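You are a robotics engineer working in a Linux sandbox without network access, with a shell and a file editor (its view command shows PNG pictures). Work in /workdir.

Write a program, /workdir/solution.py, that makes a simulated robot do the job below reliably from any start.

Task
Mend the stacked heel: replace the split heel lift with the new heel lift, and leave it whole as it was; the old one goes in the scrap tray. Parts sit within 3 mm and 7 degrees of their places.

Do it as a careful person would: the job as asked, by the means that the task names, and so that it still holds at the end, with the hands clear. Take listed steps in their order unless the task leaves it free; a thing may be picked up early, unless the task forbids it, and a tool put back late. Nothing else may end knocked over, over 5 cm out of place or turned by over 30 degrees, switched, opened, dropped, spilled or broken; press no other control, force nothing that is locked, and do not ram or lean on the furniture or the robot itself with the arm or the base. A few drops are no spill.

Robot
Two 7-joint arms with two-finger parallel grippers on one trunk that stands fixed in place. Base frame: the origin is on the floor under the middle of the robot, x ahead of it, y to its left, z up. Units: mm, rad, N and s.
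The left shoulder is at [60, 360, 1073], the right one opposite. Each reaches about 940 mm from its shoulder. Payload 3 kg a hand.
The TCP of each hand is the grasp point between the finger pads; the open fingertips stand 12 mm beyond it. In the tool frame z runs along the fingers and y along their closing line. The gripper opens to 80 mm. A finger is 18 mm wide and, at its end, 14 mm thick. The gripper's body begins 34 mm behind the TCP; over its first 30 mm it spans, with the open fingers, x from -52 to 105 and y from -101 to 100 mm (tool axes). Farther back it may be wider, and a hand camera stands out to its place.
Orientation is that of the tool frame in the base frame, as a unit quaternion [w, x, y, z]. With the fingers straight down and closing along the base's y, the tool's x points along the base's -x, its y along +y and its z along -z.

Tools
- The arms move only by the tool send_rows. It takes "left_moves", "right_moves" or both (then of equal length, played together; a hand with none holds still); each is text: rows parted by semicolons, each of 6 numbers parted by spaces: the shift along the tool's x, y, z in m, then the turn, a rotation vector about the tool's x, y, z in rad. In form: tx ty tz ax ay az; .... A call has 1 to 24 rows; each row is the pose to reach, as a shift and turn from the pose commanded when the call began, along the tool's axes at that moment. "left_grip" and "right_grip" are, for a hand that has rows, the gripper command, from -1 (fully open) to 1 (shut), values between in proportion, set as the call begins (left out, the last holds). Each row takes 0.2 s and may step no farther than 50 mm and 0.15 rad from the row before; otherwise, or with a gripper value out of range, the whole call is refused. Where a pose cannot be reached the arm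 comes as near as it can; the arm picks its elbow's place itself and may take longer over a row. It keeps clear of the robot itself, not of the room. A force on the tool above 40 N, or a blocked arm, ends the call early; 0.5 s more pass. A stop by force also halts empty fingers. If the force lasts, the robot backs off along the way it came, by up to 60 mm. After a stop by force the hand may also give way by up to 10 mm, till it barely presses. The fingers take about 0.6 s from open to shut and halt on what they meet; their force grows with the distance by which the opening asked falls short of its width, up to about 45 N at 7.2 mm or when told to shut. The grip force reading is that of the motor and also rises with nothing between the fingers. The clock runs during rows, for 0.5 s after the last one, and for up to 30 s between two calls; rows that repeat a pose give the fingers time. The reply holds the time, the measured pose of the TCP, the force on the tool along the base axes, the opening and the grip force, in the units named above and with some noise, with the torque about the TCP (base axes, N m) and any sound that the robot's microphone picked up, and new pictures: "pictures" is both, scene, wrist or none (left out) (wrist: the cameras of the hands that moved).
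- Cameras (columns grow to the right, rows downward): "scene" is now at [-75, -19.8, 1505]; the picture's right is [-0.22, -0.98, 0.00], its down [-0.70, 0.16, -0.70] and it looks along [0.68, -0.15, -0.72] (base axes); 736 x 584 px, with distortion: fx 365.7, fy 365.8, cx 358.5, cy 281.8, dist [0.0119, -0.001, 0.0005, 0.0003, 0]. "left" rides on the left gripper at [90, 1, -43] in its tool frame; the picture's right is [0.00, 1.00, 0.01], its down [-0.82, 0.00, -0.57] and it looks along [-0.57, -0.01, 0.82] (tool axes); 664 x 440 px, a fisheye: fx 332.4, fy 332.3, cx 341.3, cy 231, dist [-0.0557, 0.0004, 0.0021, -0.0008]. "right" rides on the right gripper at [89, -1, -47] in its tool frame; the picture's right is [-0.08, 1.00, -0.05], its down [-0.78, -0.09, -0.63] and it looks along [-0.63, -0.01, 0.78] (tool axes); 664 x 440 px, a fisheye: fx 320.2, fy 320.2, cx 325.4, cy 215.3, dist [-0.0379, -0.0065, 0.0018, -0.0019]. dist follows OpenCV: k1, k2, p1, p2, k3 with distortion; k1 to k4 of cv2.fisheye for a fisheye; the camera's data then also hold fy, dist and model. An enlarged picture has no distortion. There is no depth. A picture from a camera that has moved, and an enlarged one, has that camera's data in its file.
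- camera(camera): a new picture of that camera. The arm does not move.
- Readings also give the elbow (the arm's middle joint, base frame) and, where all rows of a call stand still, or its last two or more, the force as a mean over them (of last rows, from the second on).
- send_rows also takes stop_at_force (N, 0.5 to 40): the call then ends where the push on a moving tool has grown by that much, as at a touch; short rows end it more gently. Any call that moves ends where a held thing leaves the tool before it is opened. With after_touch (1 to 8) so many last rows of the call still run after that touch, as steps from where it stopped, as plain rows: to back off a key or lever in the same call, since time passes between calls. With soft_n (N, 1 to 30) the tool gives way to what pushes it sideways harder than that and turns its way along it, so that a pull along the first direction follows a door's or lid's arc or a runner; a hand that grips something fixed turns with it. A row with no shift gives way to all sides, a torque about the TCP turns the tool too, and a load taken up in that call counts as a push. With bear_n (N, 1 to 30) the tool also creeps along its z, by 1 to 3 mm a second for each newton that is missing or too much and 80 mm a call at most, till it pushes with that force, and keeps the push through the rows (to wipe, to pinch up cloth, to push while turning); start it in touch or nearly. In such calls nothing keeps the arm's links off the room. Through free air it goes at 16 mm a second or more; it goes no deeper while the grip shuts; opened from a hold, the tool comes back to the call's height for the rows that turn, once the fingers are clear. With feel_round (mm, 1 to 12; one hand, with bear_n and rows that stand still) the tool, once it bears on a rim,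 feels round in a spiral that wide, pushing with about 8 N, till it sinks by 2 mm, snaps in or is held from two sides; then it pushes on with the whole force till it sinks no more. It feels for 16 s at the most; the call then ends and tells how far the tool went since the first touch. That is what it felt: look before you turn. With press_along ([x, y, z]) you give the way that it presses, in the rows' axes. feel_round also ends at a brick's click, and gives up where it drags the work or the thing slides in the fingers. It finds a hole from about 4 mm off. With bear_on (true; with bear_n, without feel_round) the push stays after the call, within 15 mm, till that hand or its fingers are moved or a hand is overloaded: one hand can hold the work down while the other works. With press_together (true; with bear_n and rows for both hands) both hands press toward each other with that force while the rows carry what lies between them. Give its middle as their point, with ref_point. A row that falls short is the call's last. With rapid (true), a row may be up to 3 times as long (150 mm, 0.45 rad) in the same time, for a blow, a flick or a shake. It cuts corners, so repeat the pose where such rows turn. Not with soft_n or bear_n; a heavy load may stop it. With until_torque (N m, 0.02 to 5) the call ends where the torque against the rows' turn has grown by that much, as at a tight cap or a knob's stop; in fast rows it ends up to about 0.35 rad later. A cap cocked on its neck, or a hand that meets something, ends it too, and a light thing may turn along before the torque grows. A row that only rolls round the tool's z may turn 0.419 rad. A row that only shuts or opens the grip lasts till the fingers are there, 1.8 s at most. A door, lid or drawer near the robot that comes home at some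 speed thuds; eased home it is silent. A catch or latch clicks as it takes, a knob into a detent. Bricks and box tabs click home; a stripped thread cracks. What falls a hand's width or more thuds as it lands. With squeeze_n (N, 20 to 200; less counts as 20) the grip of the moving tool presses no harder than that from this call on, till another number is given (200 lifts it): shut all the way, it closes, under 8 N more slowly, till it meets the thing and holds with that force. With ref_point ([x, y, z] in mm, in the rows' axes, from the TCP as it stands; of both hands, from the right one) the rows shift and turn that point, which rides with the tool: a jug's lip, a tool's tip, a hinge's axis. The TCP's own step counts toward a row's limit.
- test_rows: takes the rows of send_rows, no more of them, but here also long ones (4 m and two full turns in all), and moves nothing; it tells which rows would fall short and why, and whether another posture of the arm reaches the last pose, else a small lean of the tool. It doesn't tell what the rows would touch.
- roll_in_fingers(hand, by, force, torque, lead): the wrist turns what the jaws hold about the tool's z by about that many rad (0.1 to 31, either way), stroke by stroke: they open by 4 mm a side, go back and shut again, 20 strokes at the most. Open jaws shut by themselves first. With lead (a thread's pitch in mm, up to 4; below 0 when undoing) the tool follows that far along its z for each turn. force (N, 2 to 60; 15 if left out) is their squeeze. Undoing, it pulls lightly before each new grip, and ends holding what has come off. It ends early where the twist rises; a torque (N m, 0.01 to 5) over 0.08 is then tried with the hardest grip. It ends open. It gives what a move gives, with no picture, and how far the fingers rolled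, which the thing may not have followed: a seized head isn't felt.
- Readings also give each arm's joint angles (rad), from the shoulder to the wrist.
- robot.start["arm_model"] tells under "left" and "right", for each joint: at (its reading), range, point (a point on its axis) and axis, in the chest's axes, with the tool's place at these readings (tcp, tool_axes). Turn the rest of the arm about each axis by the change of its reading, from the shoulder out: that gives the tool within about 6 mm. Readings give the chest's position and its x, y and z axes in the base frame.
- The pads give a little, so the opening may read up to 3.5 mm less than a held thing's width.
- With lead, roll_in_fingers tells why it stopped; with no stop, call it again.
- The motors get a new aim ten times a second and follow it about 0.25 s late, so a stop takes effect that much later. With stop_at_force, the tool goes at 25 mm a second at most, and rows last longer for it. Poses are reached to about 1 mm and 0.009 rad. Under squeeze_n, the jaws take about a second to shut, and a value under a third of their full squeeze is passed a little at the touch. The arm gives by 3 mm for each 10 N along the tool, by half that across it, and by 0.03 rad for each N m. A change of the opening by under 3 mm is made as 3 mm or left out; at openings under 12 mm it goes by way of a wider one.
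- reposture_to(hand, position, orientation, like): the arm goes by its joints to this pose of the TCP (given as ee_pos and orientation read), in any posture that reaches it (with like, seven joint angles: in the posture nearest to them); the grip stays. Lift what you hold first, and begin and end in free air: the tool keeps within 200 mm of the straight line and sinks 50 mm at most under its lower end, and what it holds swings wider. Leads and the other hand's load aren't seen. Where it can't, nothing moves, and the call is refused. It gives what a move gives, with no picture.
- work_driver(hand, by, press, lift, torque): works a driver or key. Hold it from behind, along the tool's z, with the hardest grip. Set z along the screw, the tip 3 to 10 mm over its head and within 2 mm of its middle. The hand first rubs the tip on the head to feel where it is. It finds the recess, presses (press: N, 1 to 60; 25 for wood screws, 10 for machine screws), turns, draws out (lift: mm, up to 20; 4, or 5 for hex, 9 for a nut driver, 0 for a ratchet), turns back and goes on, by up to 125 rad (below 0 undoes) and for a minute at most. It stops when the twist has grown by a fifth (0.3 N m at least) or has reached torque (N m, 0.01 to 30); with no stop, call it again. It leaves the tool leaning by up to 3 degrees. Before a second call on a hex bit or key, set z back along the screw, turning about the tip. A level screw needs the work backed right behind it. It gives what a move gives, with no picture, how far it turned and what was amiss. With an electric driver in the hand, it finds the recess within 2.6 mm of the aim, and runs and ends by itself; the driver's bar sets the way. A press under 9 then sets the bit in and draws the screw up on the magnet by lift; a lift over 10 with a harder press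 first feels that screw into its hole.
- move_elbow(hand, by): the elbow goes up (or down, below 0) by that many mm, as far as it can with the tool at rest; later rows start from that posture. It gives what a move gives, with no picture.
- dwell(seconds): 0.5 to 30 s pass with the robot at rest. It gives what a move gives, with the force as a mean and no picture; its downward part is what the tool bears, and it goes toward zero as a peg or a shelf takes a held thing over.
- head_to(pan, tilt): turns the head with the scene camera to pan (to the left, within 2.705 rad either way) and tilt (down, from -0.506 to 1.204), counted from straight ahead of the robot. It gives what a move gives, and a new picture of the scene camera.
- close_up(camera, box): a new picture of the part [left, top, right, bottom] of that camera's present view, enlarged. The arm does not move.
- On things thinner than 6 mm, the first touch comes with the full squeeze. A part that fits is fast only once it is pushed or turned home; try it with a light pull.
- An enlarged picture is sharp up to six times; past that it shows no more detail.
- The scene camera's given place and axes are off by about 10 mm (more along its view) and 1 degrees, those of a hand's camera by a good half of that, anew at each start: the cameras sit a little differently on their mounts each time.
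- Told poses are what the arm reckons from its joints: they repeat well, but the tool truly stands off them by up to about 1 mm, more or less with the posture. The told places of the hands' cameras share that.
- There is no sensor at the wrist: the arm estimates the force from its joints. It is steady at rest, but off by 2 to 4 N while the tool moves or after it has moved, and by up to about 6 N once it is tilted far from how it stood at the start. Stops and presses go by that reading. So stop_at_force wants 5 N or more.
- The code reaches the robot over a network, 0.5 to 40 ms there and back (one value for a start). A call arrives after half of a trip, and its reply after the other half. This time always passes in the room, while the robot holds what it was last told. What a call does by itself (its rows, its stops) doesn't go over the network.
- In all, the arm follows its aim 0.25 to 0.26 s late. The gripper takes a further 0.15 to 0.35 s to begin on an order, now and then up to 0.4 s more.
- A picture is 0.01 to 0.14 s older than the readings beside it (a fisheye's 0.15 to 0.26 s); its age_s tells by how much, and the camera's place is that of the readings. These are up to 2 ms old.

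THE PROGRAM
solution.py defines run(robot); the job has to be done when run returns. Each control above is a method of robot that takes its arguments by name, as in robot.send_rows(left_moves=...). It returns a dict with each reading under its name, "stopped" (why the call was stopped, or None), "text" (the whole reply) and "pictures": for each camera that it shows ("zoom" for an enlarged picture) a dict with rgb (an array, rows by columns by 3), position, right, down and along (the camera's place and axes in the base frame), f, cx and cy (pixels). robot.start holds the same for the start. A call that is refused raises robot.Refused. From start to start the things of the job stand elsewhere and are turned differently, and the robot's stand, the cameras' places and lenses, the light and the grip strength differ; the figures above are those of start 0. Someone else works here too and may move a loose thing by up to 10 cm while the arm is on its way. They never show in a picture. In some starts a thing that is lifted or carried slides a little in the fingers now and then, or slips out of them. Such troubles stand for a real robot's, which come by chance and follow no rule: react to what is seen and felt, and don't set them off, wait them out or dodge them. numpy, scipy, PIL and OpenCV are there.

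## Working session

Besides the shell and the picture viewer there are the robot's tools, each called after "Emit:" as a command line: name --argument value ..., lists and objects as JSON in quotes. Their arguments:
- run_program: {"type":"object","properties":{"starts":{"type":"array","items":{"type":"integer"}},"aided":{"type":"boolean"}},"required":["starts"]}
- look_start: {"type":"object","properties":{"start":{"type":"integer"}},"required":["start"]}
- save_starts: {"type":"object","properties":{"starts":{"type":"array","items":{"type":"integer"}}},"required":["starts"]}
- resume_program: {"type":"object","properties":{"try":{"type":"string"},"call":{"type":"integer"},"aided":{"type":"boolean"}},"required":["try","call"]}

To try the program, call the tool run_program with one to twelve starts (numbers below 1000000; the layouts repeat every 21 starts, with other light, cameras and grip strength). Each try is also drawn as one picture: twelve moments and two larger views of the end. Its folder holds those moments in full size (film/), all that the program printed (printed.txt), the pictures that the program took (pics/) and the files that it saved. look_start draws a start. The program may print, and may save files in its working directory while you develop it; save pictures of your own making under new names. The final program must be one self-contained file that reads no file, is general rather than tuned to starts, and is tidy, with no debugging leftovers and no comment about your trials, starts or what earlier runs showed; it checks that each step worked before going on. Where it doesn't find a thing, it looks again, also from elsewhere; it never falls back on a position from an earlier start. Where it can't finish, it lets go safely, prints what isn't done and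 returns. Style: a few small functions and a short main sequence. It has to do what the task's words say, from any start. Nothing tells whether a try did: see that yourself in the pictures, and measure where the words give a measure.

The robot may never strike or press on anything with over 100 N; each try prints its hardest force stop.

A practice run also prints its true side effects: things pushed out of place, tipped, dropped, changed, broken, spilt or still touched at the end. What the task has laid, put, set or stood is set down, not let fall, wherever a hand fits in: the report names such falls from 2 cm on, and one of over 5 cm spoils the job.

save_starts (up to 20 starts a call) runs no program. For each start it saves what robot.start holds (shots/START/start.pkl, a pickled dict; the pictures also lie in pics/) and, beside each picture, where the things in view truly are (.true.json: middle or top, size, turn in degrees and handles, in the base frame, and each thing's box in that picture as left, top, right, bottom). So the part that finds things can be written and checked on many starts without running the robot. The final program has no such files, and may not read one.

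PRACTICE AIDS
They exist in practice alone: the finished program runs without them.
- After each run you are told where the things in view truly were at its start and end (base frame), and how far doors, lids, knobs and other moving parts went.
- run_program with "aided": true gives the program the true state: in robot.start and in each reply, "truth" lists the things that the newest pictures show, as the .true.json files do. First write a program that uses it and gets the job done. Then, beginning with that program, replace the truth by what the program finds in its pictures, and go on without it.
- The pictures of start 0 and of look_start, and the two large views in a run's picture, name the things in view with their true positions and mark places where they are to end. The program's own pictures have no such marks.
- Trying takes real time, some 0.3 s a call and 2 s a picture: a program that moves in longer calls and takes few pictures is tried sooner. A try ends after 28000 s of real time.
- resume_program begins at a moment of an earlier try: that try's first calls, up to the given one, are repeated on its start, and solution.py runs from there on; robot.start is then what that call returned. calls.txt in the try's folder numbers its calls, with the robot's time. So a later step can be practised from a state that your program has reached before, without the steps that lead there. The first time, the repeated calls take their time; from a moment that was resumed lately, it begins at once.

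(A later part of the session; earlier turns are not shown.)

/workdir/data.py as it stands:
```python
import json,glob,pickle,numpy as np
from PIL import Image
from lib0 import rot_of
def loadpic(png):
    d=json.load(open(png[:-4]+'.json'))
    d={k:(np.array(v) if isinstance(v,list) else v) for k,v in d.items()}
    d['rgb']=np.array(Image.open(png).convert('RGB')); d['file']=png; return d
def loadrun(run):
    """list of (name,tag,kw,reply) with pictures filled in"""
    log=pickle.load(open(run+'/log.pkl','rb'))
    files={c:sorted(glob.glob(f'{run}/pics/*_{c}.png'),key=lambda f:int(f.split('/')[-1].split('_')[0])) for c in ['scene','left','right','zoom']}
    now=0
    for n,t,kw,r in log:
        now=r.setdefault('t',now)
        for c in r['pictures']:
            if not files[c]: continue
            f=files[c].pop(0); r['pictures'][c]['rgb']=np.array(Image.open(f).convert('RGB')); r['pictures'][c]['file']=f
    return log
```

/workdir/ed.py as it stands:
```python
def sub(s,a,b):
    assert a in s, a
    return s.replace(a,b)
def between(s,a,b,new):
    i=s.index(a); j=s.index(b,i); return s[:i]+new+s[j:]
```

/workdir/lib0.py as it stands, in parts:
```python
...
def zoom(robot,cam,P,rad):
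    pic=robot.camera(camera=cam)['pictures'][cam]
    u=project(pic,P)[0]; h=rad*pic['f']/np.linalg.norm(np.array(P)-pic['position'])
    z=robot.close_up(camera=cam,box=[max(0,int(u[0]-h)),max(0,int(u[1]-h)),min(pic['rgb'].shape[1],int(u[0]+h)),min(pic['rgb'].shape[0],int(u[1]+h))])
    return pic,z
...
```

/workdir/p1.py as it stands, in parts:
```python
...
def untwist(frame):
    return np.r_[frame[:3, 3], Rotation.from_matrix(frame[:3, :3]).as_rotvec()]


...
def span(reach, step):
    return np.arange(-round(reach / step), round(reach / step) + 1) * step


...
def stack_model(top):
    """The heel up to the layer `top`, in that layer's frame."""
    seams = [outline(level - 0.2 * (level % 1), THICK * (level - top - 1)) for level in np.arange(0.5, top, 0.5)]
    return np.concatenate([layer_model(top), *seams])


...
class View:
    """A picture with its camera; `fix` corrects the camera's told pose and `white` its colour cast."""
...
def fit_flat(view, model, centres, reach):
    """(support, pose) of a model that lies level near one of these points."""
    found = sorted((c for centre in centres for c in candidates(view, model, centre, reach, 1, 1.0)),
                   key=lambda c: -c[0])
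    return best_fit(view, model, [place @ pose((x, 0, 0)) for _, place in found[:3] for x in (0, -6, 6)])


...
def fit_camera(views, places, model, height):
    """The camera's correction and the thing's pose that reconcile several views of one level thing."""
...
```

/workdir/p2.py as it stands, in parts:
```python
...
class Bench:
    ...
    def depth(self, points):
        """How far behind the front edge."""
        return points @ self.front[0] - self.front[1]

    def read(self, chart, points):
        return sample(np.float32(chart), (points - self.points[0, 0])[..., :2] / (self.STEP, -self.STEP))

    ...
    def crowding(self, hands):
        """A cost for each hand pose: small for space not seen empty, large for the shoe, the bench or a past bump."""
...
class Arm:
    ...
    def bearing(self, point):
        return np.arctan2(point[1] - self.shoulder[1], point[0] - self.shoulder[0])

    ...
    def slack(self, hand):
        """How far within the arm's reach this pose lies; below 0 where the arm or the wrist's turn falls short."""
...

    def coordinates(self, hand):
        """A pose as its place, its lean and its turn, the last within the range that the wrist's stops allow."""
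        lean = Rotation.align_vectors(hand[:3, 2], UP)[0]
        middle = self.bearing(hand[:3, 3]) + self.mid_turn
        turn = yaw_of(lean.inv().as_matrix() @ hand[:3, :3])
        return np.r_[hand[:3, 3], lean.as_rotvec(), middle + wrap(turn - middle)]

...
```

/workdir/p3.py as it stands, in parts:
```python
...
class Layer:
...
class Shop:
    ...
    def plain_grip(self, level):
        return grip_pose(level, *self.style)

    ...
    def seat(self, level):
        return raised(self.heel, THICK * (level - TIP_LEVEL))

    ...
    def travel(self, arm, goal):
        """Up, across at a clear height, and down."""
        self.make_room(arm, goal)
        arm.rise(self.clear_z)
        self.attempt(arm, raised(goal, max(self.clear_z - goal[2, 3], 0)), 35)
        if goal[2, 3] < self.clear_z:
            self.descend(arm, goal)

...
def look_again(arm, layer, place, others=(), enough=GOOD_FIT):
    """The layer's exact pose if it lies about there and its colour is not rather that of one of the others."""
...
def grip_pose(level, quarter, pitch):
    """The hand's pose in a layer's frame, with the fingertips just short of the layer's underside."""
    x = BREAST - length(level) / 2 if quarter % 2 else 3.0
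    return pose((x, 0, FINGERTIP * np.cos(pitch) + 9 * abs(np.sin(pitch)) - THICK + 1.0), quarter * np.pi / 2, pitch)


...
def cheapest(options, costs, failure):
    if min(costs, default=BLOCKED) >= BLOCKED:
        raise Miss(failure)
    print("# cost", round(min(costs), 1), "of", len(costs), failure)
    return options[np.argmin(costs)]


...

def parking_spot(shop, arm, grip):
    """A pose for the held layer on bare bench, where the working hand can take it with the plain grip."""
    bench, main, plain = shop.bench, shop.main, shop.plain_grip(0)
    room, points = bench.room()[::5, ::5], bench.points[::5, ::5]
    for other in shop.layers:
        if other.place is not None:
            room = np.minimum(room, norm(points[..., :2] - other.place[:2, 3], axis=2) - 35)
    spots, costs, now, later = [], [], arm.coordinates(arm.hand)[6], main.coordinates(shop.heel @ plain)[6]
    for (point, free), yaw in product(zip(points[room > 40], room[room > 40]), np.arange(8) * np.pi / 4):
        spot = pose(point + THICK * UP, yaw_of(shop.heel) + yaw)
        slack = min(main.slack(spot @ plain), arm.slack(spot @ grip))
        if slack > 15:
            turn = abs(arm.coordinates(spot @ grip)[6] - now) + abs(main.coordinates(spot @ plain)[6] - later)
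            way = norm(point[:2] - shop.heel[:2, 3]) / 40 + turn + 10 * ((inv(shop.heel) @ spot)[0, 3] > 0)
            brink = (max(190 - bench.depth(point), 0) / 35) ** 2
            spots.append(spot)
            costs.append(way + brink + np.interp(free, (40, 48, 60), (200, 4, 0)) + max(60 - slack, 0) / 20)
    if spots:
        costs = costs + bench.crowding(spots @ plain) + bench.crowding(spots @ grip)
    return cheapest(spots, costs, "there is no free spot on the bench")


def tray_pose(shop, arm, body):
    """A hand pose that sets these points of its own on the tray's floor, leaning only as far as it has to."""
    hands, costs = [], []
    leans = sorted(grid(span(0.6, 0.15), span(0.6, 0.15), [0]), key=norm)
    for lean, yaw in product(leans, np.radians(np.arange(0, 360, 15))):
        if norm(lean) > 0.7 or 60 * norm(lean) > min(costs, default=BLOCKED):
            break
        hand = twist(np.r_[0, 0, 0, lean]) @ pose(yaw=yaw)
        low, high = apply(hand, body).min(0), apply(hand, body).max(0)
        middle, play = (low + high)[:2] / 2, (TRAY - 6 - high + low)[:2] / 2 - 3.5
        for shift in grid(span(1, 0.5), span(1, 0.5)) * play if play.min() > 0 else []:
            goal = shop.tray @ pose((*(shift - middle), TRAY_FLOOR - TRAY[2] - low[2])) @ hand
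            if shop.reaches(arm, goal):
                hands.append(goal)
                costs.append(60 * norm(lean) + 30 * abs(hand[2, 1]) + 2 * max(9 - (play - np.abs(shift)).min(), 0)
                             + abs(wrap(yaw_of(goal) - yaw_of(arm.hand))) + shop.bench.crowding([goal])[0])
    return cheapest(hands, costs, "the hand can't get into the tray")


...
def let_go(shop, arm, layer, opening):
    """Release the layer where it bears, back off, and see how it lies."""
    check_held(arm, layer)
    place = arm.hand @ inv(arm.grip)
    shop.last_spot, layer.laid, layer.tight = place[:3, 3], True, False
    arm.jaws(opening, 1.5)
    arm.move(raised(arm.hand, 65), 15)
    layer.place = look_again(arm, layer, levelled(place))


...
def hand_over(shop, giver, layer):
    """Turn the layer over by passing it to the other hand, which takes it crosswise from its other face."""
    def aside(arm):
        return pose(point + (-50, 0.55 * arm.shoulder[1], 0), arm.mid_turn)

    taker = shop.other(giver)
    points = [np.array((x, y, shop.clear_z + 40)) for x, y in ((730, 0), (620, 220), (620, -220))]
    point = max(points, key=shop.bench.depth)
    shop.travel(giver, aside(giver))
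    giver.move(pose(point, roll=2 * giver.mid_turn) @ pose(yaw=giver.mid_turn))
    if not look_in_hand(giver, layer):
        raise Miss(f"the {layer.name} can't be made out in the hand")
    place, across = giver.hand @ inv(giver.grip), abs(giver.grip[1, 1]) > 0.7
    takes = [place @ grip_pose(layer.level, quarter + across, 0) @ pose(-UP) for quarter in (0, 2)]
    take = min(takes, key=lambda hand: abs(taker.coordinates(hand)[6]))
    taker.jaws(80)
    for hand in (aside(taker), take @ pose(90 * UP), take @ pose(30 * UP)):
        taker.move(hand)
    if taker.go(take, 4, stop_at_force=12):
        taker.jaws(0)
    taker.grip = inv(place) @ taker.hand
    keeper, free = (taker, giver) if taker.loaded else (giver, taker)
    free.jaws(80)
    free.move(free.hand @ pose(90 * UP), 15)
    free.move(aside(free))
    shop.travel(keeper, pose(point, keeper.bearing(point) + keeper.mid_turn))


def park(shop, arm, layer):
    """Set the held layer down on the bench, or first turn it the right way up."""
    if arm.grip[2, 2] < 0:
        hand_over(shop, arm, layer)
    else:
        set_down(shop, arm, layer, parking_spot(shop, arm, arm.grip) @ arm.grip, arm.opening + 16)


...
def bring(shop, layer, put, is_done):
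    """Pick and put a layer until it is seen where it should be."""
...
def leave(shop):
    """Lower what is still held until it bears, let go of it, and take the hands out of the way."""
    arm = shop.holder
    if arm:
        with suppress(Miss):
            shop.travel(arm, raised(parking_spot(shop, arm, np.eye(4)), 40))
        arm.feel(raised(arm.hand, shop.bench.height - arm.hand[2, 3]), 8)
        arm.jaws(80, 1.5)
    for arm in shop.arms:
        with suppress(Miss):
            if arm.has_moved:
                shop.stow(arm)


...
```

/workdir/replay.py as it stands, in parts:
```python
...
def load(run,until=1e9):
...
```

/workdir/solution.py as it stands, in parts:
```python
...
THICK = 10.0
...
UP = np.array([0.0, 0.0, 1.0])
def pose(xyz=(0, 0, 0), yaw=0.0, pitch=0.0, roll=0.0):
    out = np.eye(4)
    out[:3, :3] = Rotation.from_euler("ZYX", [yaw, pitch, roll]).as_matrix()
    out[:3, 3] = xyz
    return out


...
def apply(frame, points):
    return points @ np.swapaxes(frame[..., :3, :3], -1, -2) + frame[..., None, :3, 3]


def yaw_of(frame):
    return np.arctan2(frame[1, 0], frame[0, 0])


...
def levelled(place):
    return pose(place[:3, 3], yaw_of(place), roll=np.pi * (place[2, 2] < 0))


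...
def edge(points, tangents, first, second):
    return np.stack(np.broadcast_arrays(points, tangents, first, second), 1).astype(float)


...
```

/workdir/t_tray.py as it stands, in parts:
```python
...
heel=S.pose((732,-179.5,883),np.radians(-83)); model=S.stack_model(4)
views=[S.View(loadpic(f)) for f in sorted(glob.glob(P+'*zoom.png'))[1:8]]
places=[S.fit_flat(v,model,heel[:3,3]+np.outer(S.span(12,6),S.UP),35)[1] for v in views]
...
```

Emit:
run_program --starts '[2005,2022,2023,2024,2025,2026,2027,2028,2029,2030,2031,2032]'

```text
start 2005: the program ran to its end; ended at 581 s after 241 calls; force stops 0; side effects: none; picture: runs/046_start2005/film.png
truly, at the start (base frame, mm): heel lift middle [732.0, -177.0, 837.0], turned -83.0 degrees; new heel lift middle [589.0, 170.0, 747.0], turned -112.0 degrees; heel lift middle [732.0, -178.0, 857.0], turned -83.0 degrees; heel lift middle [732.0, -179.0, 867.0], turned -83.0 degrees; rubber heel tip middle [732.0, -180.0, 878.0], turned -83.0 degrees; split heel lift middle [732.0, -178.0, 847.0], turned -83.0 degrees; heel scrap top [695.0, -419.0, 731.0], turned -95.0 degrees; lift rest middle [589.0, 170.0, 735.0], turned -112.0 degrees; mobile phone middle [788.0, 120.0, 731.0], turned -41.0 degrees; steamer filler cap middle [1010.0, 50.0, 899.0], turned -87.0 degrees
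truly, at the end (base frame, mm): heel lift middle [732.0, -176.0, 837.0], turned -83.0 degrees; new heel lift middle [732.0, -178.0, 847.0], turned -84.0 degrees; heel lift middle [732.0, -178.0, 857.0], turned -84.0 degrees; heel lift middle [732.0, -180.0, 867.0], turned -84.0 degrees; rubber heel tip middle [732.0, -180.0, 878.0], turned -84.0 degrees; split heel lift middle [686.0, -433.0, 736.0], turned 40.0 degrees; heel scrap top [695.0, -419.0, 731.0], turned -95.0 degrees
truly, parts that move: battery charger switch slides from 0 (shut) to 14 (open) mm: 0 at the start, 0 to 0 on the way, 0 at the end; bobble remover power slides from 0 (shut) to 14 (open) mm: -0 at the start, -0 to -0 on the way, -0 at the end; cell charger lid turns from 0 (shut) to 105 (open) degrees: 96.4 at the start, 96.4 to 96.4 on the way, 96.4 at the end
Trying again: the lift 4 does not lie as expected
The heel is mended.

start 2022: the program ran to its end; ended at 536 s after 235 calls; force stops 0; side effects: none; picture: runs/046_start2022/film.png
truly, at the start (base frame, mm): heel lift middle [454.0, 780.0, 836.0], turned -6.0 degrees; heel lift middle [456.0, 780.0, 856.0], turned -6.0 degrees; heel lift middle [457.0, 780.0, 865.0], turned -6.0 degrees; rubber heel tip middle [458.0, 780.0, 876.0], turned -6.0 degrees; split heel lift middle [455.0, 780.0, 846.0], turned -6.0 degrees; heel scrap top [765.0, 724.0, 730.0], turned 6.0 degrees; scooter battery middle [379.0, 912.0, 777.0], turned -9.0 degrees
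truly, at the end (base frame, mm): heel lift middle [454.0, 781.0, 836.0], turned -6.0 degrees; new heel lift middle [455.0, 780.0, 846.0], turned -7.0 degrees; heel lift middle [456.0, 780.0, 856.0], turned -6.0 degrees; heel lift middle [457.0, 780.0, 865.0], turned -7.0 degrees; rubber heel tip middle [458.0, 780.0, 876.0], turned -6.0 degrees; split heel lift middle [758.0, 709.0, 735.0], turned -85.0 degrees; heel scrap top [765.0, 724.0, 730.0], turned 6.0 degrees
truly, parts that move: battery charger switch slides from 0 (shut) to 14 (open) mm: 0 at the start, 0 to 0 on the way, 0 at the end; bobble remover power slides from 0 (shut) to 14 (open) mm: -0 at the start, -0 to -0 on the way, -0 at the end; punch lever turns from 0 (shut) to 35 (open) degrees: -0 at the start, -0 to -0 on the way, -0 at the end; cell charger lid turns from 0 (shut) to 105 (open) degrees: 105 at the start, 105 to 105 on the way, 105 at the end; punch ram slides from 0 (shut) to 16 (open) mm: -0 at the start, -0 to -0 on the way, -0 at the end; label printer lid turns from 0 (shut) to 105 (open) degrees: -0 at the start, -0 to -0 on the way, -0 at the end; label printer print button slides from 0 (shut) to 3 (open) mm: -0 at the start, -0 to -0 on the way, -0 at the end; counting money box lid turns from 0 (shut) to 105 (open) degrees: -0 at the start, -0 to -0 on the way, -0 at the end
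The heel is mended.

start 2023: the program ran to its end; ended at 561 s after 236 calls; force stops 0; side effects: none; picture: runs/046_start2023/film.png
truly, at the start (base frame, mm): heel lift middle [662.0, -345.0, 824.0], turned -96.0 degrees; new heel lift middle [687.0, 23.0, 733.0], turned -143.0 degrees; heel lift middle [662.0, -347.0, 844.0], turned -96.0 degrees; heel lift middle [662.0, -348.0, 853.0], turned -96.0 degrees; rubber heel tip middle [662.0, -349.0, 864.0], turned -96.0 degrees; split heel lift middle [662.0, -346.0, 834.0], turned -96.0 degrees; heel scrap top [616.0, -579.0, 718.0], turned -74.0 degrees
truly, at the end (base frame, mm): heel lift middle [662.0, -345.0, 824.0], turned -96.0 degrees; new heel lift middle [662.0, -346.0, 834.0], turned -97.0 degrees; heel lift middle [662.0, -347.0, 844.0], turned -96.0 degrees; heel lift middle [661.0, -348.0, 853.0], turned -97.0 degrees; rubber heel tip middle [662.0, -349.0, 864.0], turned -96.0 degrees; split heel lift middle [612.0, -593.0, 723.0], turned 62.0 degrees; heel scrap top [616.0, -579.0, 718.0], turned -74.0 degrees
truly, parts that move: battery charger switch slides from 0 (shut) to 14 (open) mm: 0 at the start, 0 to 0 on the way, 0 at the end; bobble remover power slides from 0 (shut) to 14 (open) mm: -0 at the start, -0 to -0 on the way, -0 at the end; cell charger lid turns from 0 (shut) to 105 (open) degrees: 101.6 at the start, 101.6 to 101.6 on the way, 101.6 at the end; cordless clothes steamer power slides from 0 (shut) to 14 (open) mm: 0 at the start, 0 to 0 on the way, 0 at the end
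The heel is mended.

start 2024: the program ran to its end; ended at 486 s after 211 calls; force stops 0; side effects: none; picture: runs/046_start2024/film.png
truly, at the start (base frame, mm): heel lift middle [715.0, -250.0, 823.0], turned -88.0 degrees; new heel lift middle [652.0, 114.0, 732.0], turned -45.0 degrees; heel lift middle [715.0, -252.0, 843.0], turned -88.0 degrees; heel lift middle [715.0, -253.0, 853.0], turned -88.0 degrees; rubber heel tip middle [715.0, -254.0, 863.0], turned -88.0 degrees; split heel lift middle [715.0, -251.0, 833.0], turned -88.0 degrees; heel scrap top [690.0, -512.0, 717.0], turned -115.0 degrees
truly, at the end (base frame, mm): heel lift middle [715.0, -250.0, 823.0], turned -88.0 degrees; new heel lift middle [715.0, -251.0, 833.0], turned -88.0 degrees; heel lift middle [715.0, -252.0, 843.0], turned -88.0 degrees; heel lift middle [715.0, -253.0, 853.0], turned -88.0 degrees; rubber heel tip middle [715.0, -254.0, 863.0], turned -88.0 degrees; split heel lift middle [681.0, -524.0, 722.0], turned 20.0 degrees; heel scrap top [690.0, -512.0, 717.0], turned -115.0 degrees
truly, parts that move: cordless clothes steamer power slides from 0 (shut) to 14 (open) mm: 0 at the start, 0 to 0 on the way, 0 at the end; battery charger switch slides from 0 (shut) to 14 (open) mm: 0 at the start, 0 to 0 on the way, 0 at the end; cell charger lid turns from 0 (shut) to 105 (open) degrees: 99.2 at the start, 99.2 to 99.2 on the way, 99.2 at the end; bobble remover power slides from 0 (shut) to 14 (open) mm: -0 at the start, -0 to -0 on the way, -0 at the end
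The heel is mended.

start 2025: the program ran to its end; ended at 401 s after 145 calls; force stops 0; side effects: none; picture: runs/046_start2025/film.png
truly, at the start (base frame, mm): heel lift middle [276.0, -717.0, 820.0], turned -136.0 degrees; new heel lift middle [455.0, -448.0, 729.0], turned -160.0 degrees; heel lift middle [274.0, -718.0, 840.0], turned -136.0 degrees; heel lift middle [274.0, -719.0, 850.0], turned -136.0 degrees; rubber heel tip middle [273.0, -720.0, 860.0], turned -136.0 degrees; split heel lift middle [275.0, -718.0, 830.0], turned -136.0 degrees; heel scrap top [102.0, -882.0, 714.0], turned -142.0 degrees; lift rest middle [455.0, -447.0, 717.0], turned -160.0 degrees; scooter battery middle [421.0, -746.0, 762.0], turned -155.0 degrees; mobile phone middle [587.0, -584.0, 714.0], turned -70.0 degrees
truly, at the end (base frame, mm): heel lift middle [276.0, -717.0, 820.0], turned -136.0 degrees; new heel lift middle [455.0, -448.0, 729.0], turned -160.0 degrees; heel lift middle [619.0, -227.0, 715.0], turned -177.0 degrees; heel lift middle [437.0, -570.0, 715.0], turned -135.0 degrees; rubber heel tip middle [348.0, -608.0, 715.0], turned -136.0 degrees; split heel lift middle [275.0, -718.0, 830.0], turned -136.0 degrees; heel scrap top [102.0, -882.0, 714.0], turned -142.0 degrees; punch lever middle [915.0, -378.0, 908.0], turned to -0.0 degrees (shut 0.0, open 35.0); leather tab middle [807.0, -397.0, 712.0], turned -136.0 degrees; lift rest middle [455.0, -447.0, 717.0], turned -160.0 degrees; leather tab middle [763.0, -440.0, 712.0], turned -133.0 degrees; coin middle [718.0, -491.0, 711.0], turned -143.0 degrees; punch ram middle [948.0, -413.0, 798.0], slid to -0.0 (shut 0.0, open 16.0); coin middle [728.0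, -526.0, 711.0], turned -126.0 degrees; mobile phone middle [587.0, -584.0, 714.0], turned -70.0 degrees
truly, parts that move: bobble remover power slides from 0 (shut) to 14 (open) mm: -0 at the start, -0 to -0 on the way, -0 at the end; battery charger switch slides from 0 (shut) to 14 (open) mm: 0 at the start, 0 to 0 on the way, 0 at the end; punch lever turns from 0 (shut) to 35 (open) degrees: -0 at the start, -0 to -0 on the way, -0 at the end; cell charger lid turns from 0 (shut) to 105 (open) degrees: 101.1 at the start, 101.1 to 101.1 on the way, 101.1 at the end; punch ram slides from 0 (shut) to 16 (open) mm: -0 at the start, -0 to -0 on the way, -0 at the end; label printer print button slides from 0 (shut) to 3 (open) mm: -0 at the start, -0 to -0 on the way, -0 at the end
Trying again: the right hand did not arrive (stopped in row 4 (right hand): the held thing left the tool; the commanded pose is now the measured one)
Trying again: the lift 3 had to be drawn into the open first
Trying again: there is no free spot on the bench
Trying again: there is no free spot on the bench
Trying again: there is no free spot on the bench
Trying again: there is no free spot on the bench
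Trying again: there is no free spot on the bench
Trying again: there is no free spot on the bench
Trying again: there is no free spot on the bench
Trying again: there is no free spot on the bench
Trying again: there is no free spot on the bench
Trying again: there is no free spot on the bench
Trying again: there is no free spot on the bench
The heel is not mended: could not park the lift 3

start 2026: the program ran to its end; ended at 514 s after 218 calls; force stops 0; side effects: none; picture: runs/046_start2026/film.png
truly, at the start (base frame, mm): heel lift middle [732.0, -177.0, 837.0], turned -83.0 degrees; new heel lift middle [589.0, 170.0, 746.0], turned -112.0 degrees; heel lift middle [732.0, -178.0, 857.0], turned -83.0 degrees; heel lift middle [732.0, -179.0, 867.0], turned -83.0 degrees; rubber heel tip middle [732.0, -180.0, 877.0], turned -83.0 degrees; split heel lift middle [732.0, -177.0, 847.0], turned -83.0 degrees; heel scrap top [695.0, -418.0, 731.0], turned -95.0 degrees; lift rest middle [589.0, 170.0, 734.0], turned -112.0 degrees; mobile phone middle [788.0, 121.0, 731.0], turned -41.0 degrees; steamer filler cap middle [1010.0, 50.0, 898.0], turned -87.0 degrees; bobble remover power middle [945.0, 153.0, 803.0], slid to -0.0 (shut 0.0, open 14.0)
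truly, at the end (base frame, mm): heel lift middle [732.0, -176.0, 837.0], turned -83.0 degrees; new heel lift middle [732.0, -177.0, 847.0], turned -83.0 degrees; heel lift middle [732.0, -178.0, 857.0], turned -83.0 degrees; heel lift middle [732.0, -180.0, 867.0], turned -83.0 degrees; rubber heel tip middle [732.0, -180.0, 877.0], turned -83.0 degrees; split heel lift middle [689.0, -434.0, 736.0], turned 40.0 degrees; heel scrap top [695.0, -418.0, 731.0], turned -95.0 degrees
truly, parts that move: bobble remover power slides from 0 (shut) to 14 (open) mm: -0 at the start, -0 to -0 on the way, -0 at the end; battery charger switch slides from 0 (shut) to 14 (open) mm: 0 at the start, 0 to 0 on the way, 0 at the end; cell charger lid turns from 0 (shut) to 105 (open) degrees: 98.6 at the start, 98.6 to 98.6 on the way, 98.6 at the end
The heel is mended.

start 2027: the program ran to its end; ended at 653 s after 267 calls; force stops 0; side effects: none; picture: runs/046_start2027/film.png
truly, at the start (base frame, mm): heel lift middle [756.0, -240.0, 825.0], turned -87.0 degrees; new heel lift middle [706.0, 52.0, 734.0], turned 124.0 degrees; heel lift middle [756.0, -242.0, 845.0], turned -87.0 degrees; heel lift middle [756.0, -243.0, 855.0], turned -87.0 degrees; rubber heel tip middle [756.0, -244.0, 865.0], turned -87.0 degrees; split heel lift middle [756.0, -241.0, 835.0], turned -87.0 degrees; heel scrap top [789.0, -497.0, 719.0], turned -84.0 degrees
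truly, at the end (base frame, mm): heel lift middle [756.0, -240.0, 825.0], turned -87.0 degrees; new heel lift middle [756.0, -241.0, 835.0], turned -87.0 degrees; heel lift middle [756.0, -242.0, 845.0], turned -87.0 degrees; heel lift middle [756.0, -244.0, 855.0], turned -87.0 degrees; rubber heel tip middle [756.0, -244.0, 865.0], turned -88.0 degrees; split heel lift middle [787.0, -529.0, 724.0], turned 67.0 degrees; heel scrap top [789.0, -497.0, 719.0], turned -84.0 degrees
truly, parts that move: bobble remover power slides from 0 (shut) to 14 (open) mm: 0 at the start, 0 to 0 on the way, 0 at the end; battery charger switch slides from 0 (shut) to 14 (open) mm: 0 at the start, 0 to 0 on the way, 0 at the end; cell charger lid turns from 0 (shut) to 105 (open) degrees: 99.3 at the start, 99.3 to 99.3 on the way, 99.3 at the end
Trying again: the right hand did not arrive (stopped in row 13 (right hand): the held thing left the tool; the commanded pose is now the measured one)
The heel is mended.

start 2028: the program ran to its end; ended at 496 s after 211 calls; force stops 0; side effects: none; picture: runs/046_start2028/film.png
truly, at the start (base frame, mm): heel lift middle [729.0, -321.0, 821.0], turned -94.0 degrees; new heel lift middle [686.0, -658.0, 730.0], turned -60.0 degrees; heel lift middle [729.0, -323.0, 841.0], turned -94.0 degrees; heel lift middle [729.0, -324.0, 851.0], turned -94.0 degrees; rubber heel tip middle [729.0, -325.0, 861.0], turned -94.0 degrees; split heel lift middle [729.0, -322.0, 831.0], turned -94.0 degrees; heel scrap top [657.0, 37.0, 715.0], turned -100.0 degrees; lift rest middle [680.0, -668.0, 718.0], turned -73.0 degrees; rechargeable cell middle [783.0, -599.0, 736.0], turned -56.0 degrees
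truly, at the end (base frame, mm): heel lift middle [729.0, -321.0, 821.0], turned -94.0 degrees; new heel lift middle [729.0, -322.0, 831.0], turned -95.0 degrees; heel lift middle [729.0, -323.0, 841.0], turned -94.0 degrees; heel lift middle [729.0, -324.0, 851.0], turned -94.0 degrees; rubber heel tip middle [728.0, -325.0, 861.0], turned -95.0 degrees; split heel lift middle [657.0, 24.0, 720.0], turned 125.0 degrees; heel scrap top [657.0, 37.0, 715.0], turned -100.0 degrees
truly, parts that move: battery charger switch slides from 0 (shut) to 14 (open) mm: 0 at the start, 0 to 0 on the way, 0 at the end; bobble remover power slides from 0 (shut) to 14 (open) mm: -0 at the start, -0 to -0 on the way, -0 at the end; cell charger lid turns from 0 (shut) to 105 (open) degrees: 94.8 at the start, 94.8 to 94.8 on the way, 94.8 at the end
The heel is mended.

start 2029: the program ran to its end; ended at 594 s after 255 calls; force stops 0; side effects: none; picture: runs/046_start2029/film.png
truly, at the start (base frame, mm): heel lift middle [716.0, -283.0, 822.0], turned -91.0 degrees; new heel lift middle [705.0, 116.0, 731.0], turned -53.0 degrees; heel lift middle [716.0, -285.0, 841.0], turned -91.0 degrees; heel lift middle [716.0, -286.0, 851.0], turned -91.0 degrees; rubber heel tip middle [716.0, -287.0, 862.0], turned -91.0 degrees; split heel lift middle [716.0, -284.0, 831.0], turned -91.0 degrees; heel scrap top [628.0, -612.0, 715.0], turned -104.0 degrees; scrap tray middle [628.0, -612.0, 724.0], turned -104.0 degrees; rechargeable cell middle [773.0, -572.0, 737.0], turned -135.0 degrees
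truly, at the end (base frame, mm): heel lift middle [716.0, -283.0, 822.0], turned -91.0 degrees; new heel lift middle [716.0, -283.0, 831.0], turned -91.0 degrees; heel lift middle [716.0, -284.0, 841.0], turned -91.0 degrees; heel lift middle [716.0, -286.0, 851.0], turned -91.0 degrees; rubber heel tip middle [716.0, -287.0, 862.0], turned -90.0 degrees; split heel lift middle [635.0, -613.0, 720.0], turned -14.0 degrees; heel scrap top [628.0, -612.0, 715.0], turned -104.0 degrees
truly, parts that move: battery charger switch slides from 0 (shut) to 14 (open) mm: 0 at the start, 0 to 0 on the way, 0 at the end; cell charger lid turns from 0 (shut) to 105 (open) degrees: 100.9 at the start, 100.9 to 100.9 on the way, 100.9 at the end; bobble remover power slides from 0 (shut) to 14 (open) mm: -0 at the start, -0 to -0 on the way, -0 at the end; punch lever turns from 0 (shut) to 35 (open) degrees: -0 at the start, -0 to -0 on the way, -0 at the end; cordless clothes steamer power slides from 0 (shut) to 14 (open) mm: 0 at the start, 0 to 0 on the way, 0 at the end
Trying again: the new lift does not lie as expected
The heel is mended.

start 2030: the program ran to its end; ended at 545 s after 231 calls; force stops 0; side effects: none; picture: runs/046_start2030/film.png
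truly, at the start (base frame, mm): heel lift middle [745.0, -246.0, 821.0], turned -87.0 degrees; new heel lift middle [636.0, 46.0, 730.0], turned -115.0 degrees; heel lift middle [746.0, -248.0, 841.0], turned -87.0 degrees; heel lift middle [746.0, -249.0, 851.0], turned -87.0 degrees; rubber heel tip middle [746.0, -250.0, 861.0], turned -87.0 degrees; split heel lift middle [746.0, -247.0, 831.0], turned -87.0 degrees; heel scrap top [669.0, -601.0, 715.0], turned -77.0 degrees; lift rest middle [636.0, 46.0, 718.0], turned -115.0 degrees; scooter battery middle [841.0, -152.0, 762.0], turned -72.0 degrees; mobile phone middle [826.0, 53.0, 715.0], turned 16.0 degrees
truly, at the end (base frame, mm): heel lift middle [746.0, -246.0, 821.0], turned -87.0 degrees; new heel lift middle [746.0, -247.0, 831.0], turned -87.0 degrees; heel lift middle [745.0, -248.0, 841.0], turned -87.0 degrees; heel lift middle [746.0, -249.0, 851.0], turned -87.0 degrees; rubber heel tip middle [746.0, -250.0, 861.0], turned -87.0 degrees; split heel lift middle [664.0, -606.0, 720.0], turned 43.0 degrees; heel scrap top [669.0, -601.0, 715.0], turned -77.0 degrees
truly, parts that move: bobble remover power slides from 0 (shut) to 14 (open) mm: -0 at the start, -0 to -0 on the way, -0 at the end; battery charger switch slides from 0 (shut) to 14 (open) mm: 0 at the start, 0 to 0 on the way, 0 at the end; cell charger lid turns from 0 (shut) to 105 (open) degrees: 97.7 at the start, 97.7 to 97.7 on the way, 97.7 at the end
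The heel is mended.

start 2031: the program ran to its end; ended at 476 s after 210 calls; force stops 0; side effects: none; picture: runs/046_start2031/film.png
truly, at the start (base frame, mm): heel lift middle [721.0, -268.0, 839.0], turned -85.0 degrees; new heel lift middle [699.0, -653.0, 749.0], turned -136.0 degrees; heel lift middle [721.0, -270.0, 859.0], turned -85.0 degrees; heel lift middle [721.0, -271.0, 869.0], turned -85.0 degrees; rubber heel tip middle [721.0, -272.0, 880.0], turned -85.0 degrees; split heel lift middle [721.0, -269.0, 849.0], turned -85.0 degrees; heel scrap top [656.0, 43.0, 733.0], turned -79.0 degrees
truly, at the end (base frame, mm): heel lift middle [721.0, -268.0, 839.0], turned -85.0 degrees; new heel lift middle [721.0, -269.0, 849.0], turned -85.0 degrees; heel lift middle [721.0, -270.0, 859.0], turned -85.0 degrees; heel lift middle [721.0, -272.0, 869.0], turned -85.0 degrees; rubber heel tip middle [721.0, -272.0, 880.0], turned -85.0 degrees; split heel lift middle [665.0, 41.0, 738.0], turned 12.0 degrees; heel scrap top [656.0, 43.0, 733.0], turned -79.0 degrees
truly, parts that move: battery charger switch slides from 0 (shut) to 14 (open) mm: 0 at the start, 0 to 0 on the way, 0 at the end; bobble remover power slides from 0 (shut) to 14 (open) mm: -0 at the start, -0 to -0 on the way, -0 at the end; cell charger lid turns from 0 (shut) to 105 (open) degrees: 99.3 at the start, 99.3 to 99.3 on the way, 99.3 at the end
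The heel is mended.

start 2032: the program ran to its end; ended at 665 s after 280 calls; force stops 0; side effects: none; picture: runs/046_start2032/film.png
truly, at the start (base frame, mm): heel lift middle [716.0, -301.0, 832.0], turned -93.0 degrees; new heel lift middle [759.0, 78.0, 741.0], turned 137.0 degrees; heel lift middle [716.0, -303.0, 852.0], turned -93.0 degrees; heel lift middle [716.0, -304.0, 862.0], turned -93.0 degrees; rubber heel tip middle [716.0, -305.0, 872.0], turned -93.0 degrees; split heel lift middle [716.0, -302.0, 842.0], turned -93.0 degrees; heel scrap top [628.0, -550.0, 726.0], turned -70.0 degrees; lift rest middle [750.0, 73.0, 729.0], turned -51.0 degrees; scrap tray middle [628.0, -550.0, 735.0], turned -70.0 degrees; mobile phone middle [816.0, -34.0, 726.0], turned -42.0 degrees; steamer filler cap middle [998.0, -128.0, 894.0], turned -125.0 degrees; scooter battery middle [904.0, -201.0, 774.0], turned -51.0 degrees
truly, at the end (base frame, mm): heel lift middle [716.0, -301.0, 832.0], turned -93.0 degrees; new heel lift middle [716.0, -302.0, 842.0], turned -92.0 degrees; heel lift middle [716.0, -303.0, 852.0], turned -92.0 degrees; heel lift middle [716.0, -304.0, 862.0], turned -93.0 degrees; rubber heel tip middle [716.0, -305.0, 872.0], turned -93.0 degrees; split heel lift middle [625.0, -556.0, 731.0], turned 66.0 degrees; heel scrap top [628.0, -550.0, 726.0], turned -70.0 degrees; scrap tray middle [628.0, -550.0, 735.0], turned -70.0 degrees
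truly, parts that move: battery charger switch slides from 0 (shut) to 14 (open) mm: 0 at the start, 0 to 0 on the way, 0 at the end; cordless clothes steamer power slides from 0 (shut) to 14 (open) mm: 0 at the start, 0 to 0 on the way, 0 at the end; cell charger lid turns from 0 (shut) to 105 (open) degrees: 94.2 at the start, 94.2 to 94.2 on the way, 94.2 at the end; bobble remover power slides from 0 (shut) to 14 (open) mm: -0 at the start, -0 to -0 on the way, -0 at the end; punch lever turns from 0 (shut) to 35 (open) degrees: -0 at the start, -0 to -0 on the way, -0 at the end; label printer print button slides from 0 (shut) to 3 (open) mm: -0 at the start, -0 to -0 on the way, -0 at the end
Trying again: the right hand did not arrive (stopped in row 8 (right hand): the held thing left the tool; the commanded pose is now the measured one)
Trying again: the right hand did not arrive (stopped in row 3 (right hand): the held thing left the tool; the commanded pose is now the measured one)
The heel is mended.
```

View /workdir/runs/046_start2025/film.png

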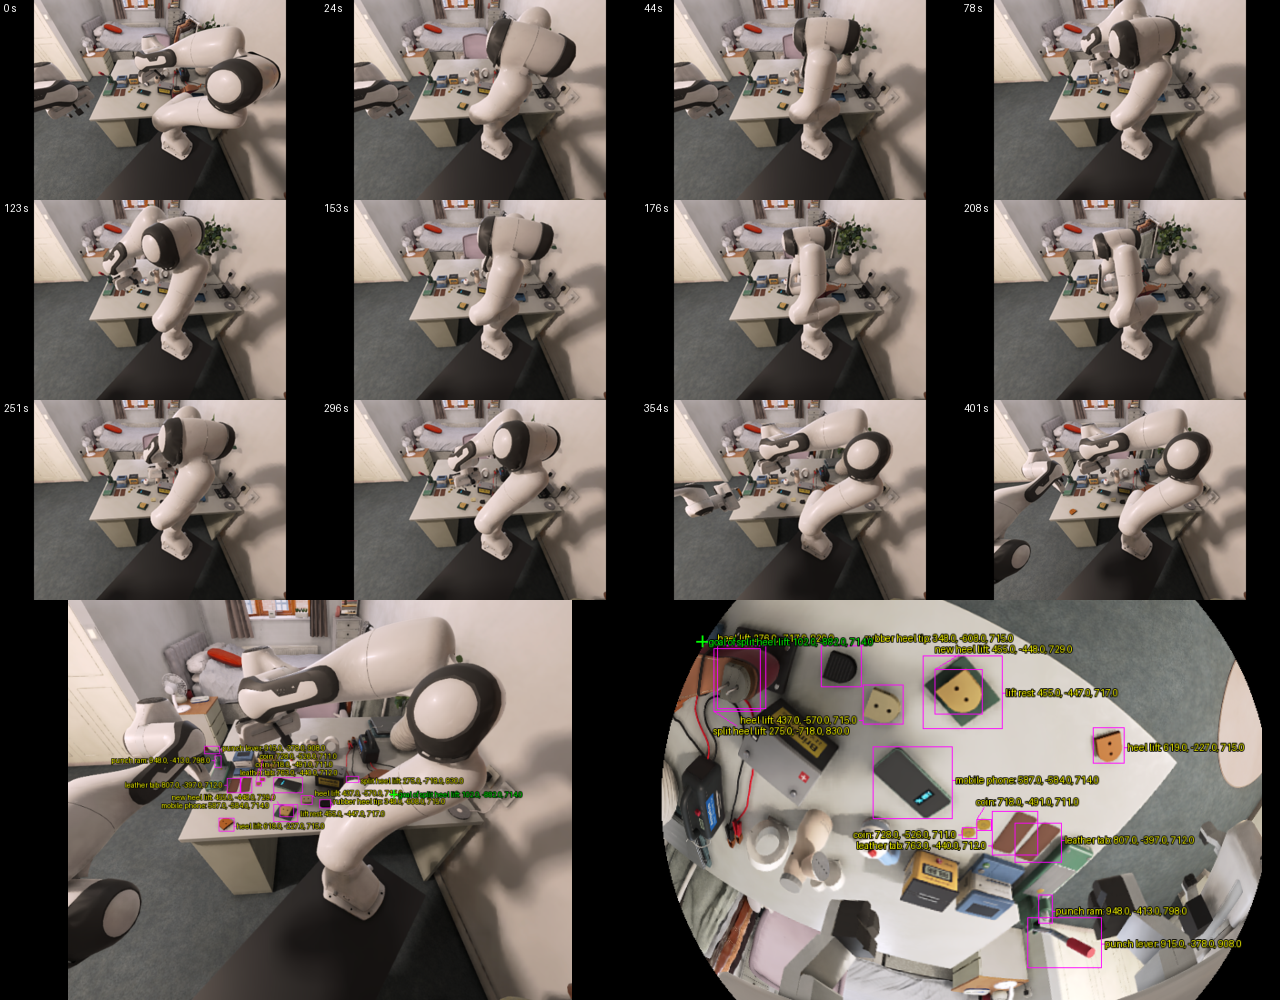

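```bash
cd /workdir; tail -62 runs/046_start2025/calls.txt | sed 's/ s send_rows//' | tr '\n' ';'; python3 - <<'EOF'
import glob,json
for f in sorted(glob.glob('/workdir/runs/046_start2025/pics/*.json'))[11:]:
    d=json.load(open(f)); print(f.split('/')[-1][:-5],[round(x) for x in d['position']],end='; ')
EOF
```

```text
84 215.6;85 215.6 s close_up;86 217.2;87 219.1;88 221.2;89 222.6;90 222.6 s close_up;91 225.4;92 225.4 s close_up;93 230.5;94 232.2;95 235.0;96 237.6;97 239.5;98 240.6;99 244.3;100 244.3 s camera;101 250.8 s close_up;102 264.9;103 272.7;104 275.3;105 279.6;106 282.5;107 286.2;108 286.2 s camera;109 292.5 s close_up;110 296.1;111 297.6;112 303.9;113 303.9 s close_up;114 308.5;115 308.5 s close_up;116 311.6;117 313.3;118 315.0;119 317.3;120 320.0;121 323.3;122 323.3 s close_up;123 327.1;124 330.0;125 332.9;126 334.1;127 336.4;128 338.1;129 339.8;130 341.9;131 345.2;132 346.6;133 354.0;134 357.5;135 361.0;136 368.2;137 373.1;138 378.1;139 382.8;140 387.5;141 392.2;142 395.9;143 396.7;144 398.0;145 400.7;021_zoom [341, -661, 964]; 022_right [341, -661, 964]; 033_right [339, -658, 965]; 037_right [496, -381, 1125]; 040_right [358, -485, 1125]; 042_right [232, -595, 1126]; 045_right [90, -773, 1126]; 047_right [-43, -931, 1126]; 051_right [376, -379, 1057]; 052_zoom [376, -379, 1056]; 066_zoom [212, -656, 978]; 069_zoom [335, -658, 971]; 071_zoom [335, -659, 928]; 079_zoom [410, -546, 800]; 084_zoom [410, -547, 831]; 090_zoom [336, -659, 960]; 092_zoom [336, -659, 915]; 100_zoom [500, -510, 800]; 105_zoom [498, -509, 831]; 111_zoom [335, -660, 951]; 113_zoom [336, -660, 906]; 122_right [280, -544, 1055]; 123_zoom [280, -544, 1055]; 133_right [294, -451, 1055]; 134_zoom [294, -451, 1055]; 139_zoom [223, -524, 843]; 141_zoom [223, -523, 794]; 149_zoom [557, -263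, 903]; 
```

```bash
cd /workdir && cmp solution.py keep_final_c.py && cat > e6.py <<'EOF'
from ed import *
s=open('p2.py').read()
s=sub(s,'''    def coordinates(self, hand):
''','''    def stretched_to(self, spot, grip=np.eye(4)):
        """The hand pose that holds a layer at this spot, tipped toward the shoulder if the arm is short; or None."""
        facing = pose(spot[:3, 3], self.bearing(spot[:3, 3]))
        hands = (facing @ pose(22 * lean * UP, pitch=-lean) @ inv(facing) @ spot @ grip for lean in (0, 0.2, 0.35, 0.5))
        return next((hand for hand in hands if self.slack(hand) > 3), None)

    def coordinates(self, hand):
''')
open('p2.py','w').write(s)
s=open('p3.py').read()
s=between(s,'def parking_spot(','def tray_pose(','''def free_spots(shop):
    """Points of bare bench with room for a layer, each with a cost for being far, cramped or near the edge."""
    room, points = shop.bench.room()[::5, ::5], shop.bench.points[::5, ::5]
    for other in shop.layers:
        if other.place is not None:
            room = np.minimum(room, norm(points[..., :2] - other.place[:2, 3], axis=2) - 35)
    points, room = points[room > 40], room[room > 40]
    offsets = apply(inv(shop.heel), points)[:, :2]
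    far = norm(offsets, axis=1) / 40 + 10 * (offsets[:, 0] > 0)
    brink = (np.maximum(190 - shop.bench.depth(points), 0) / 35) ** 2
    return zip(points, far + brink + np.interp(room, (40, 48, 60), (200, 4, 0)))


def parking_pose(shop, arm, grip):
    """A hand pose that lays the held layer on the bench, where the working hand can take it with the plain grip."""
    main, plain = shop.main, shop.plain_grip(0)
    now, later = arm.coordinates(arm.hand)[6], main.coordinates(shop.heel @ plain)[6]
    lays, takes, costs = [], [], []
    for (point, cost), yaw in product(free_spots(shop), np.arange(8) * np.pi / 4):
        spot = pose(point + THICK * UP, yaw_of(shop.heel) + yaw)
        take = spot @ plain
        lay = arm.stretched_to(spot, grip) if main.slack(take) > 15 else None
        if lay is not None:
            cost += abs(arm.coordinates(lay)[6] - now) + abs(main.coordinates(take)[6] - later)
            cost += 100 * norm((lay @ inv(grip))[2, :2]) + 50 * abs(lay[2, 1])
            lays.append(lay)
            takes.append(take)
            costs.append(cost + max(60 - min(main.slack(take), arm.slack(lay)), 0) / 20)
    if lays:
        costs = costs + shop.bench.crowding(lays) + shop.bench.crowding(takes)
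    return cheapest(lays, costs, f"the {arm.side} hand reaches no free spot on the bench")


''')
s=sub(s,'parking_spot(shop, arm, arm.grip) @ arm.grip','parking_pose(shop, arm, arm.grip)')
s=sub(s,'parking_spot(shop, arm, np.eye(4))','parking_pose(shop, arm, np.eye(4))')
s=sub(s,'''    taker = shop.other(giver)
''','''    taker = shop.other(giver)
    parking_pose(shop, taker, grip_pose(layer.level, 1, 0))  # raises Miss if the taker could not set it down
''')
s=sub(s,'shop.travel(keeper, pose(point, keeper.bearing(point) + keeper.mid_turn))','shop.travel(keeper, keeper.stretched_to(pose(point, keeper.bearing(point) + keeper.mid_turn)))')
s=sub(s,'layer.place = look_again(arm, layer, levelled(place))','layer.place = look_again(arm, layer, levelled(place)) if arm.calibrated else None')
open('p3.py','w').write(s)
EOF
python3 e6.py; python3 final.py; ls body*.py b_*.py 2>/dev/null; tail -32 runs/042_*/solution.py | head -3; grep -n -A12 "^def body" runs/042_*/solution.py | head -16
```

```text
unused: ['__init__', 'run']
undefined: []
long: []
1450 lines
    leave(shop)
def body(shop):
    l=Layer('lift 4',3); shop.layers=[l]; shop.last_spot=np.array([578.,-202,730]); l.warmth=0.05
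1437:def body(shop):
1438-    l=Layer('lift 4',3); shop.layers=[l]; shop.last_spot=np.array([578.,-202,730]); l.warmth=0.05
1439-    shop.layers+=[Layer('t',4,pose((620,-225,734),np.radians(-72)),0.)]+[Layer('l%d'%k,k,shop.seat(k)) for k in (1,2)]
1440-    bring(shop,l,stack,is_stacked)
1441-    bring(shop,shop.layers[1],stack,is_stacked)
1442-    press_home(shop)
1443-
1444-import sys as _sys, pickle as _pickle
1445-class _Rec:
1446-    """development wrapper: logs every call"""
1447-    def __init__(s,robot):
1448-        s._r=robot; s.start=robot.start; s.Refused=robot.Refused; s.log=[]; s.tag=''
1449-        s._keep('start',{},robot.start)
```

Emit:
save_starts --starts '[2025]'

```text
shots/2025: start.pkl, pics/000_scene.true.json, pics/000_right.true.json, pics/000_left.true.json
```

```bash
cd /workdir && cat > fakelog.py <<'EOF'
"""fakelog.py RUN x y z yaw: make runs/x_RUN/log.* (calibration from a clean run's pictures) for harness.py"""
import sys,os,glob,pickle,numpy as np,keep_final_c as S
from data import loadpic
run=sys.argv[1]; x,y,z,yaw=map(float,sys.argv[2:]); P=f'runs/{run}/pics/'
heel=S.pose((x,y,z),np.radians(yaw)); model=S.stack_model(4)
views=[S.View(loadpic(f)) for f in sorted(glob.glob(P+'*zoom.png'))[1:8]]
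places=[S.fit_flat(v,model,heel[:3,3]+np.outer(S.span(12,6),S.UP),35)[1] for v in views]
fix,heel,worst=S.fit_camera(views,places,model,z); print(worst,heel[:3,3])
os.makedirs('v/x_'+run,exist_ok=True)
line='# calib None [%s] [%.2f %.2f %.2f | %.2f 0 0]\n'%(' '.join('%.5f'%v for v in S.untwist(fix)),*heel[:3,3],np.degrees(S.yaw_of(heel)))
open(f'v/x_{run}/log.txt','w').write(line*2)
pickle.dump([('start','',{},pickle.load(open('shots/%s/start.pkl'%run.split('start')[1],'rb')))],open(f'v/x_{run}/log.pkl','wb'))
EOF
python3 fakelog.py 046_start2025 273.5 -719.5 865.3 -136
cat > v/body.py <<'EOF'
def body(shop):
    l=Layer('lift 3',2); shop.last_spot=np.array([290.,-520,720]); l.warmth=0.3
    shop.layers=[l,Layer('t',4,pose((348,-608,720),np.radians(-136)),0.),Layer('c',3,pose((437,-570,720),np.radians(-135)),0.07),
                 Layer('n',1,pose((455,-448,734),np.radians(-160)),0.2),Layer('s',1,shop.seat(1),0.03)]
    bring(shop,l,stack,is_stacked)
EOF
python3 harness.py ../v/x_046_start2025 v/body.py
```

```text
0.7419957380077449 [ 273.72783067 -719.24764662  865.30001767]
```

Emit:
resume_program --try "046_start2025" --call 106

```text
start 2025: the program ran to its end; ended at 501 s after 78 calls; force stops 0; side effects: none; picture: runs/048_start2025/film.png
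truly, at the start (base frame, mm): heel lift middle [276.0, -717.0, 820.0], turned -136.0 degrees; new heel lift middle [455.0, -448.0, 729.0], turned -160.0 degrees; heel lift middle [274.0, -718.0, 840.0], turned -136.0 degrees; heel lift middle [274.0, -719.0, 850.0], turned -136.0 degrees; rubber heel tip middle [273.0, -720.0, 860.0], turned -136.0 degrees; split heel lift middle [275.0, -718.0, 830.0], turned -136.0 degrees; heel scrap top [102.0, -882.0, 714.0], turned -142.0 degrees; lift rest middle [455.0, -447.0, 717.0], turned -160.0 degrees; scooter battery middle [421.0, -746.0, 762.0], turned -155.0 degrees; mobile phone middle [587.0, -584.0, 714.0], turned -70.0 degrees
truly, at the end (base frame, mm): heel lift middle [276.0, -717.0, 820.0], turned -136.0 degrees; new heel lift middle [455.0, -448.0, 729.0], turned -160.0 degrees; heel lift middle [274.0, -719.0, 840.0], turned -136.0 degrees; heel lift middle [437.0, -570.0, 715.0], turned -135.0 degrees; rubber heel tip middle [348.0, -608.0, 715.0], turned -136.0 degrees; split heel lift middle [275.0, -718.0, 830.0], turned -136.0 degrees; heel scrap top [102.0, -882.0, 714.0], turned -142.0 degrees; lift rest middle [455.0, -447.0, 717.0], turned -160.0 degrees; mobile phone middle [587.0, -584.0, 714.0], turned -70.0 degrees
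truly, parts that move: battery charger switch slides from 0 (shut) to 14 (open) mm: 0 at the start, 0 to 0 on the way, 0 at the end; bobble remover power slides from 0 (shut) to 14 (open) mm: -0 at the start, -0 to -0 on the way, -0 at the end; punch lever turns from 0 (shut) to 35 (open) degrees: -0 at the start, -0 to -0 on the way, -0 at the end; cell charger lid turns from 0 (shut) to 105 (open) degrees: 101.1 at the start, 101.1 to 101.1 on the way, 101.1 at the end; punch ram slides from 0 (shut) to 16 (open) mm: -0 at the start, -0 to -0 on the way, -0 at the end; label printer print button slides from 0 (shut) to 3 (open) mm: -0 at the start, -0 to -0 on the way, -0 at the end; label printer power button slides from 0 (shut) to 3 (open) mm: -0 at the start, -0 to -0 on the way, -0 at the end
```

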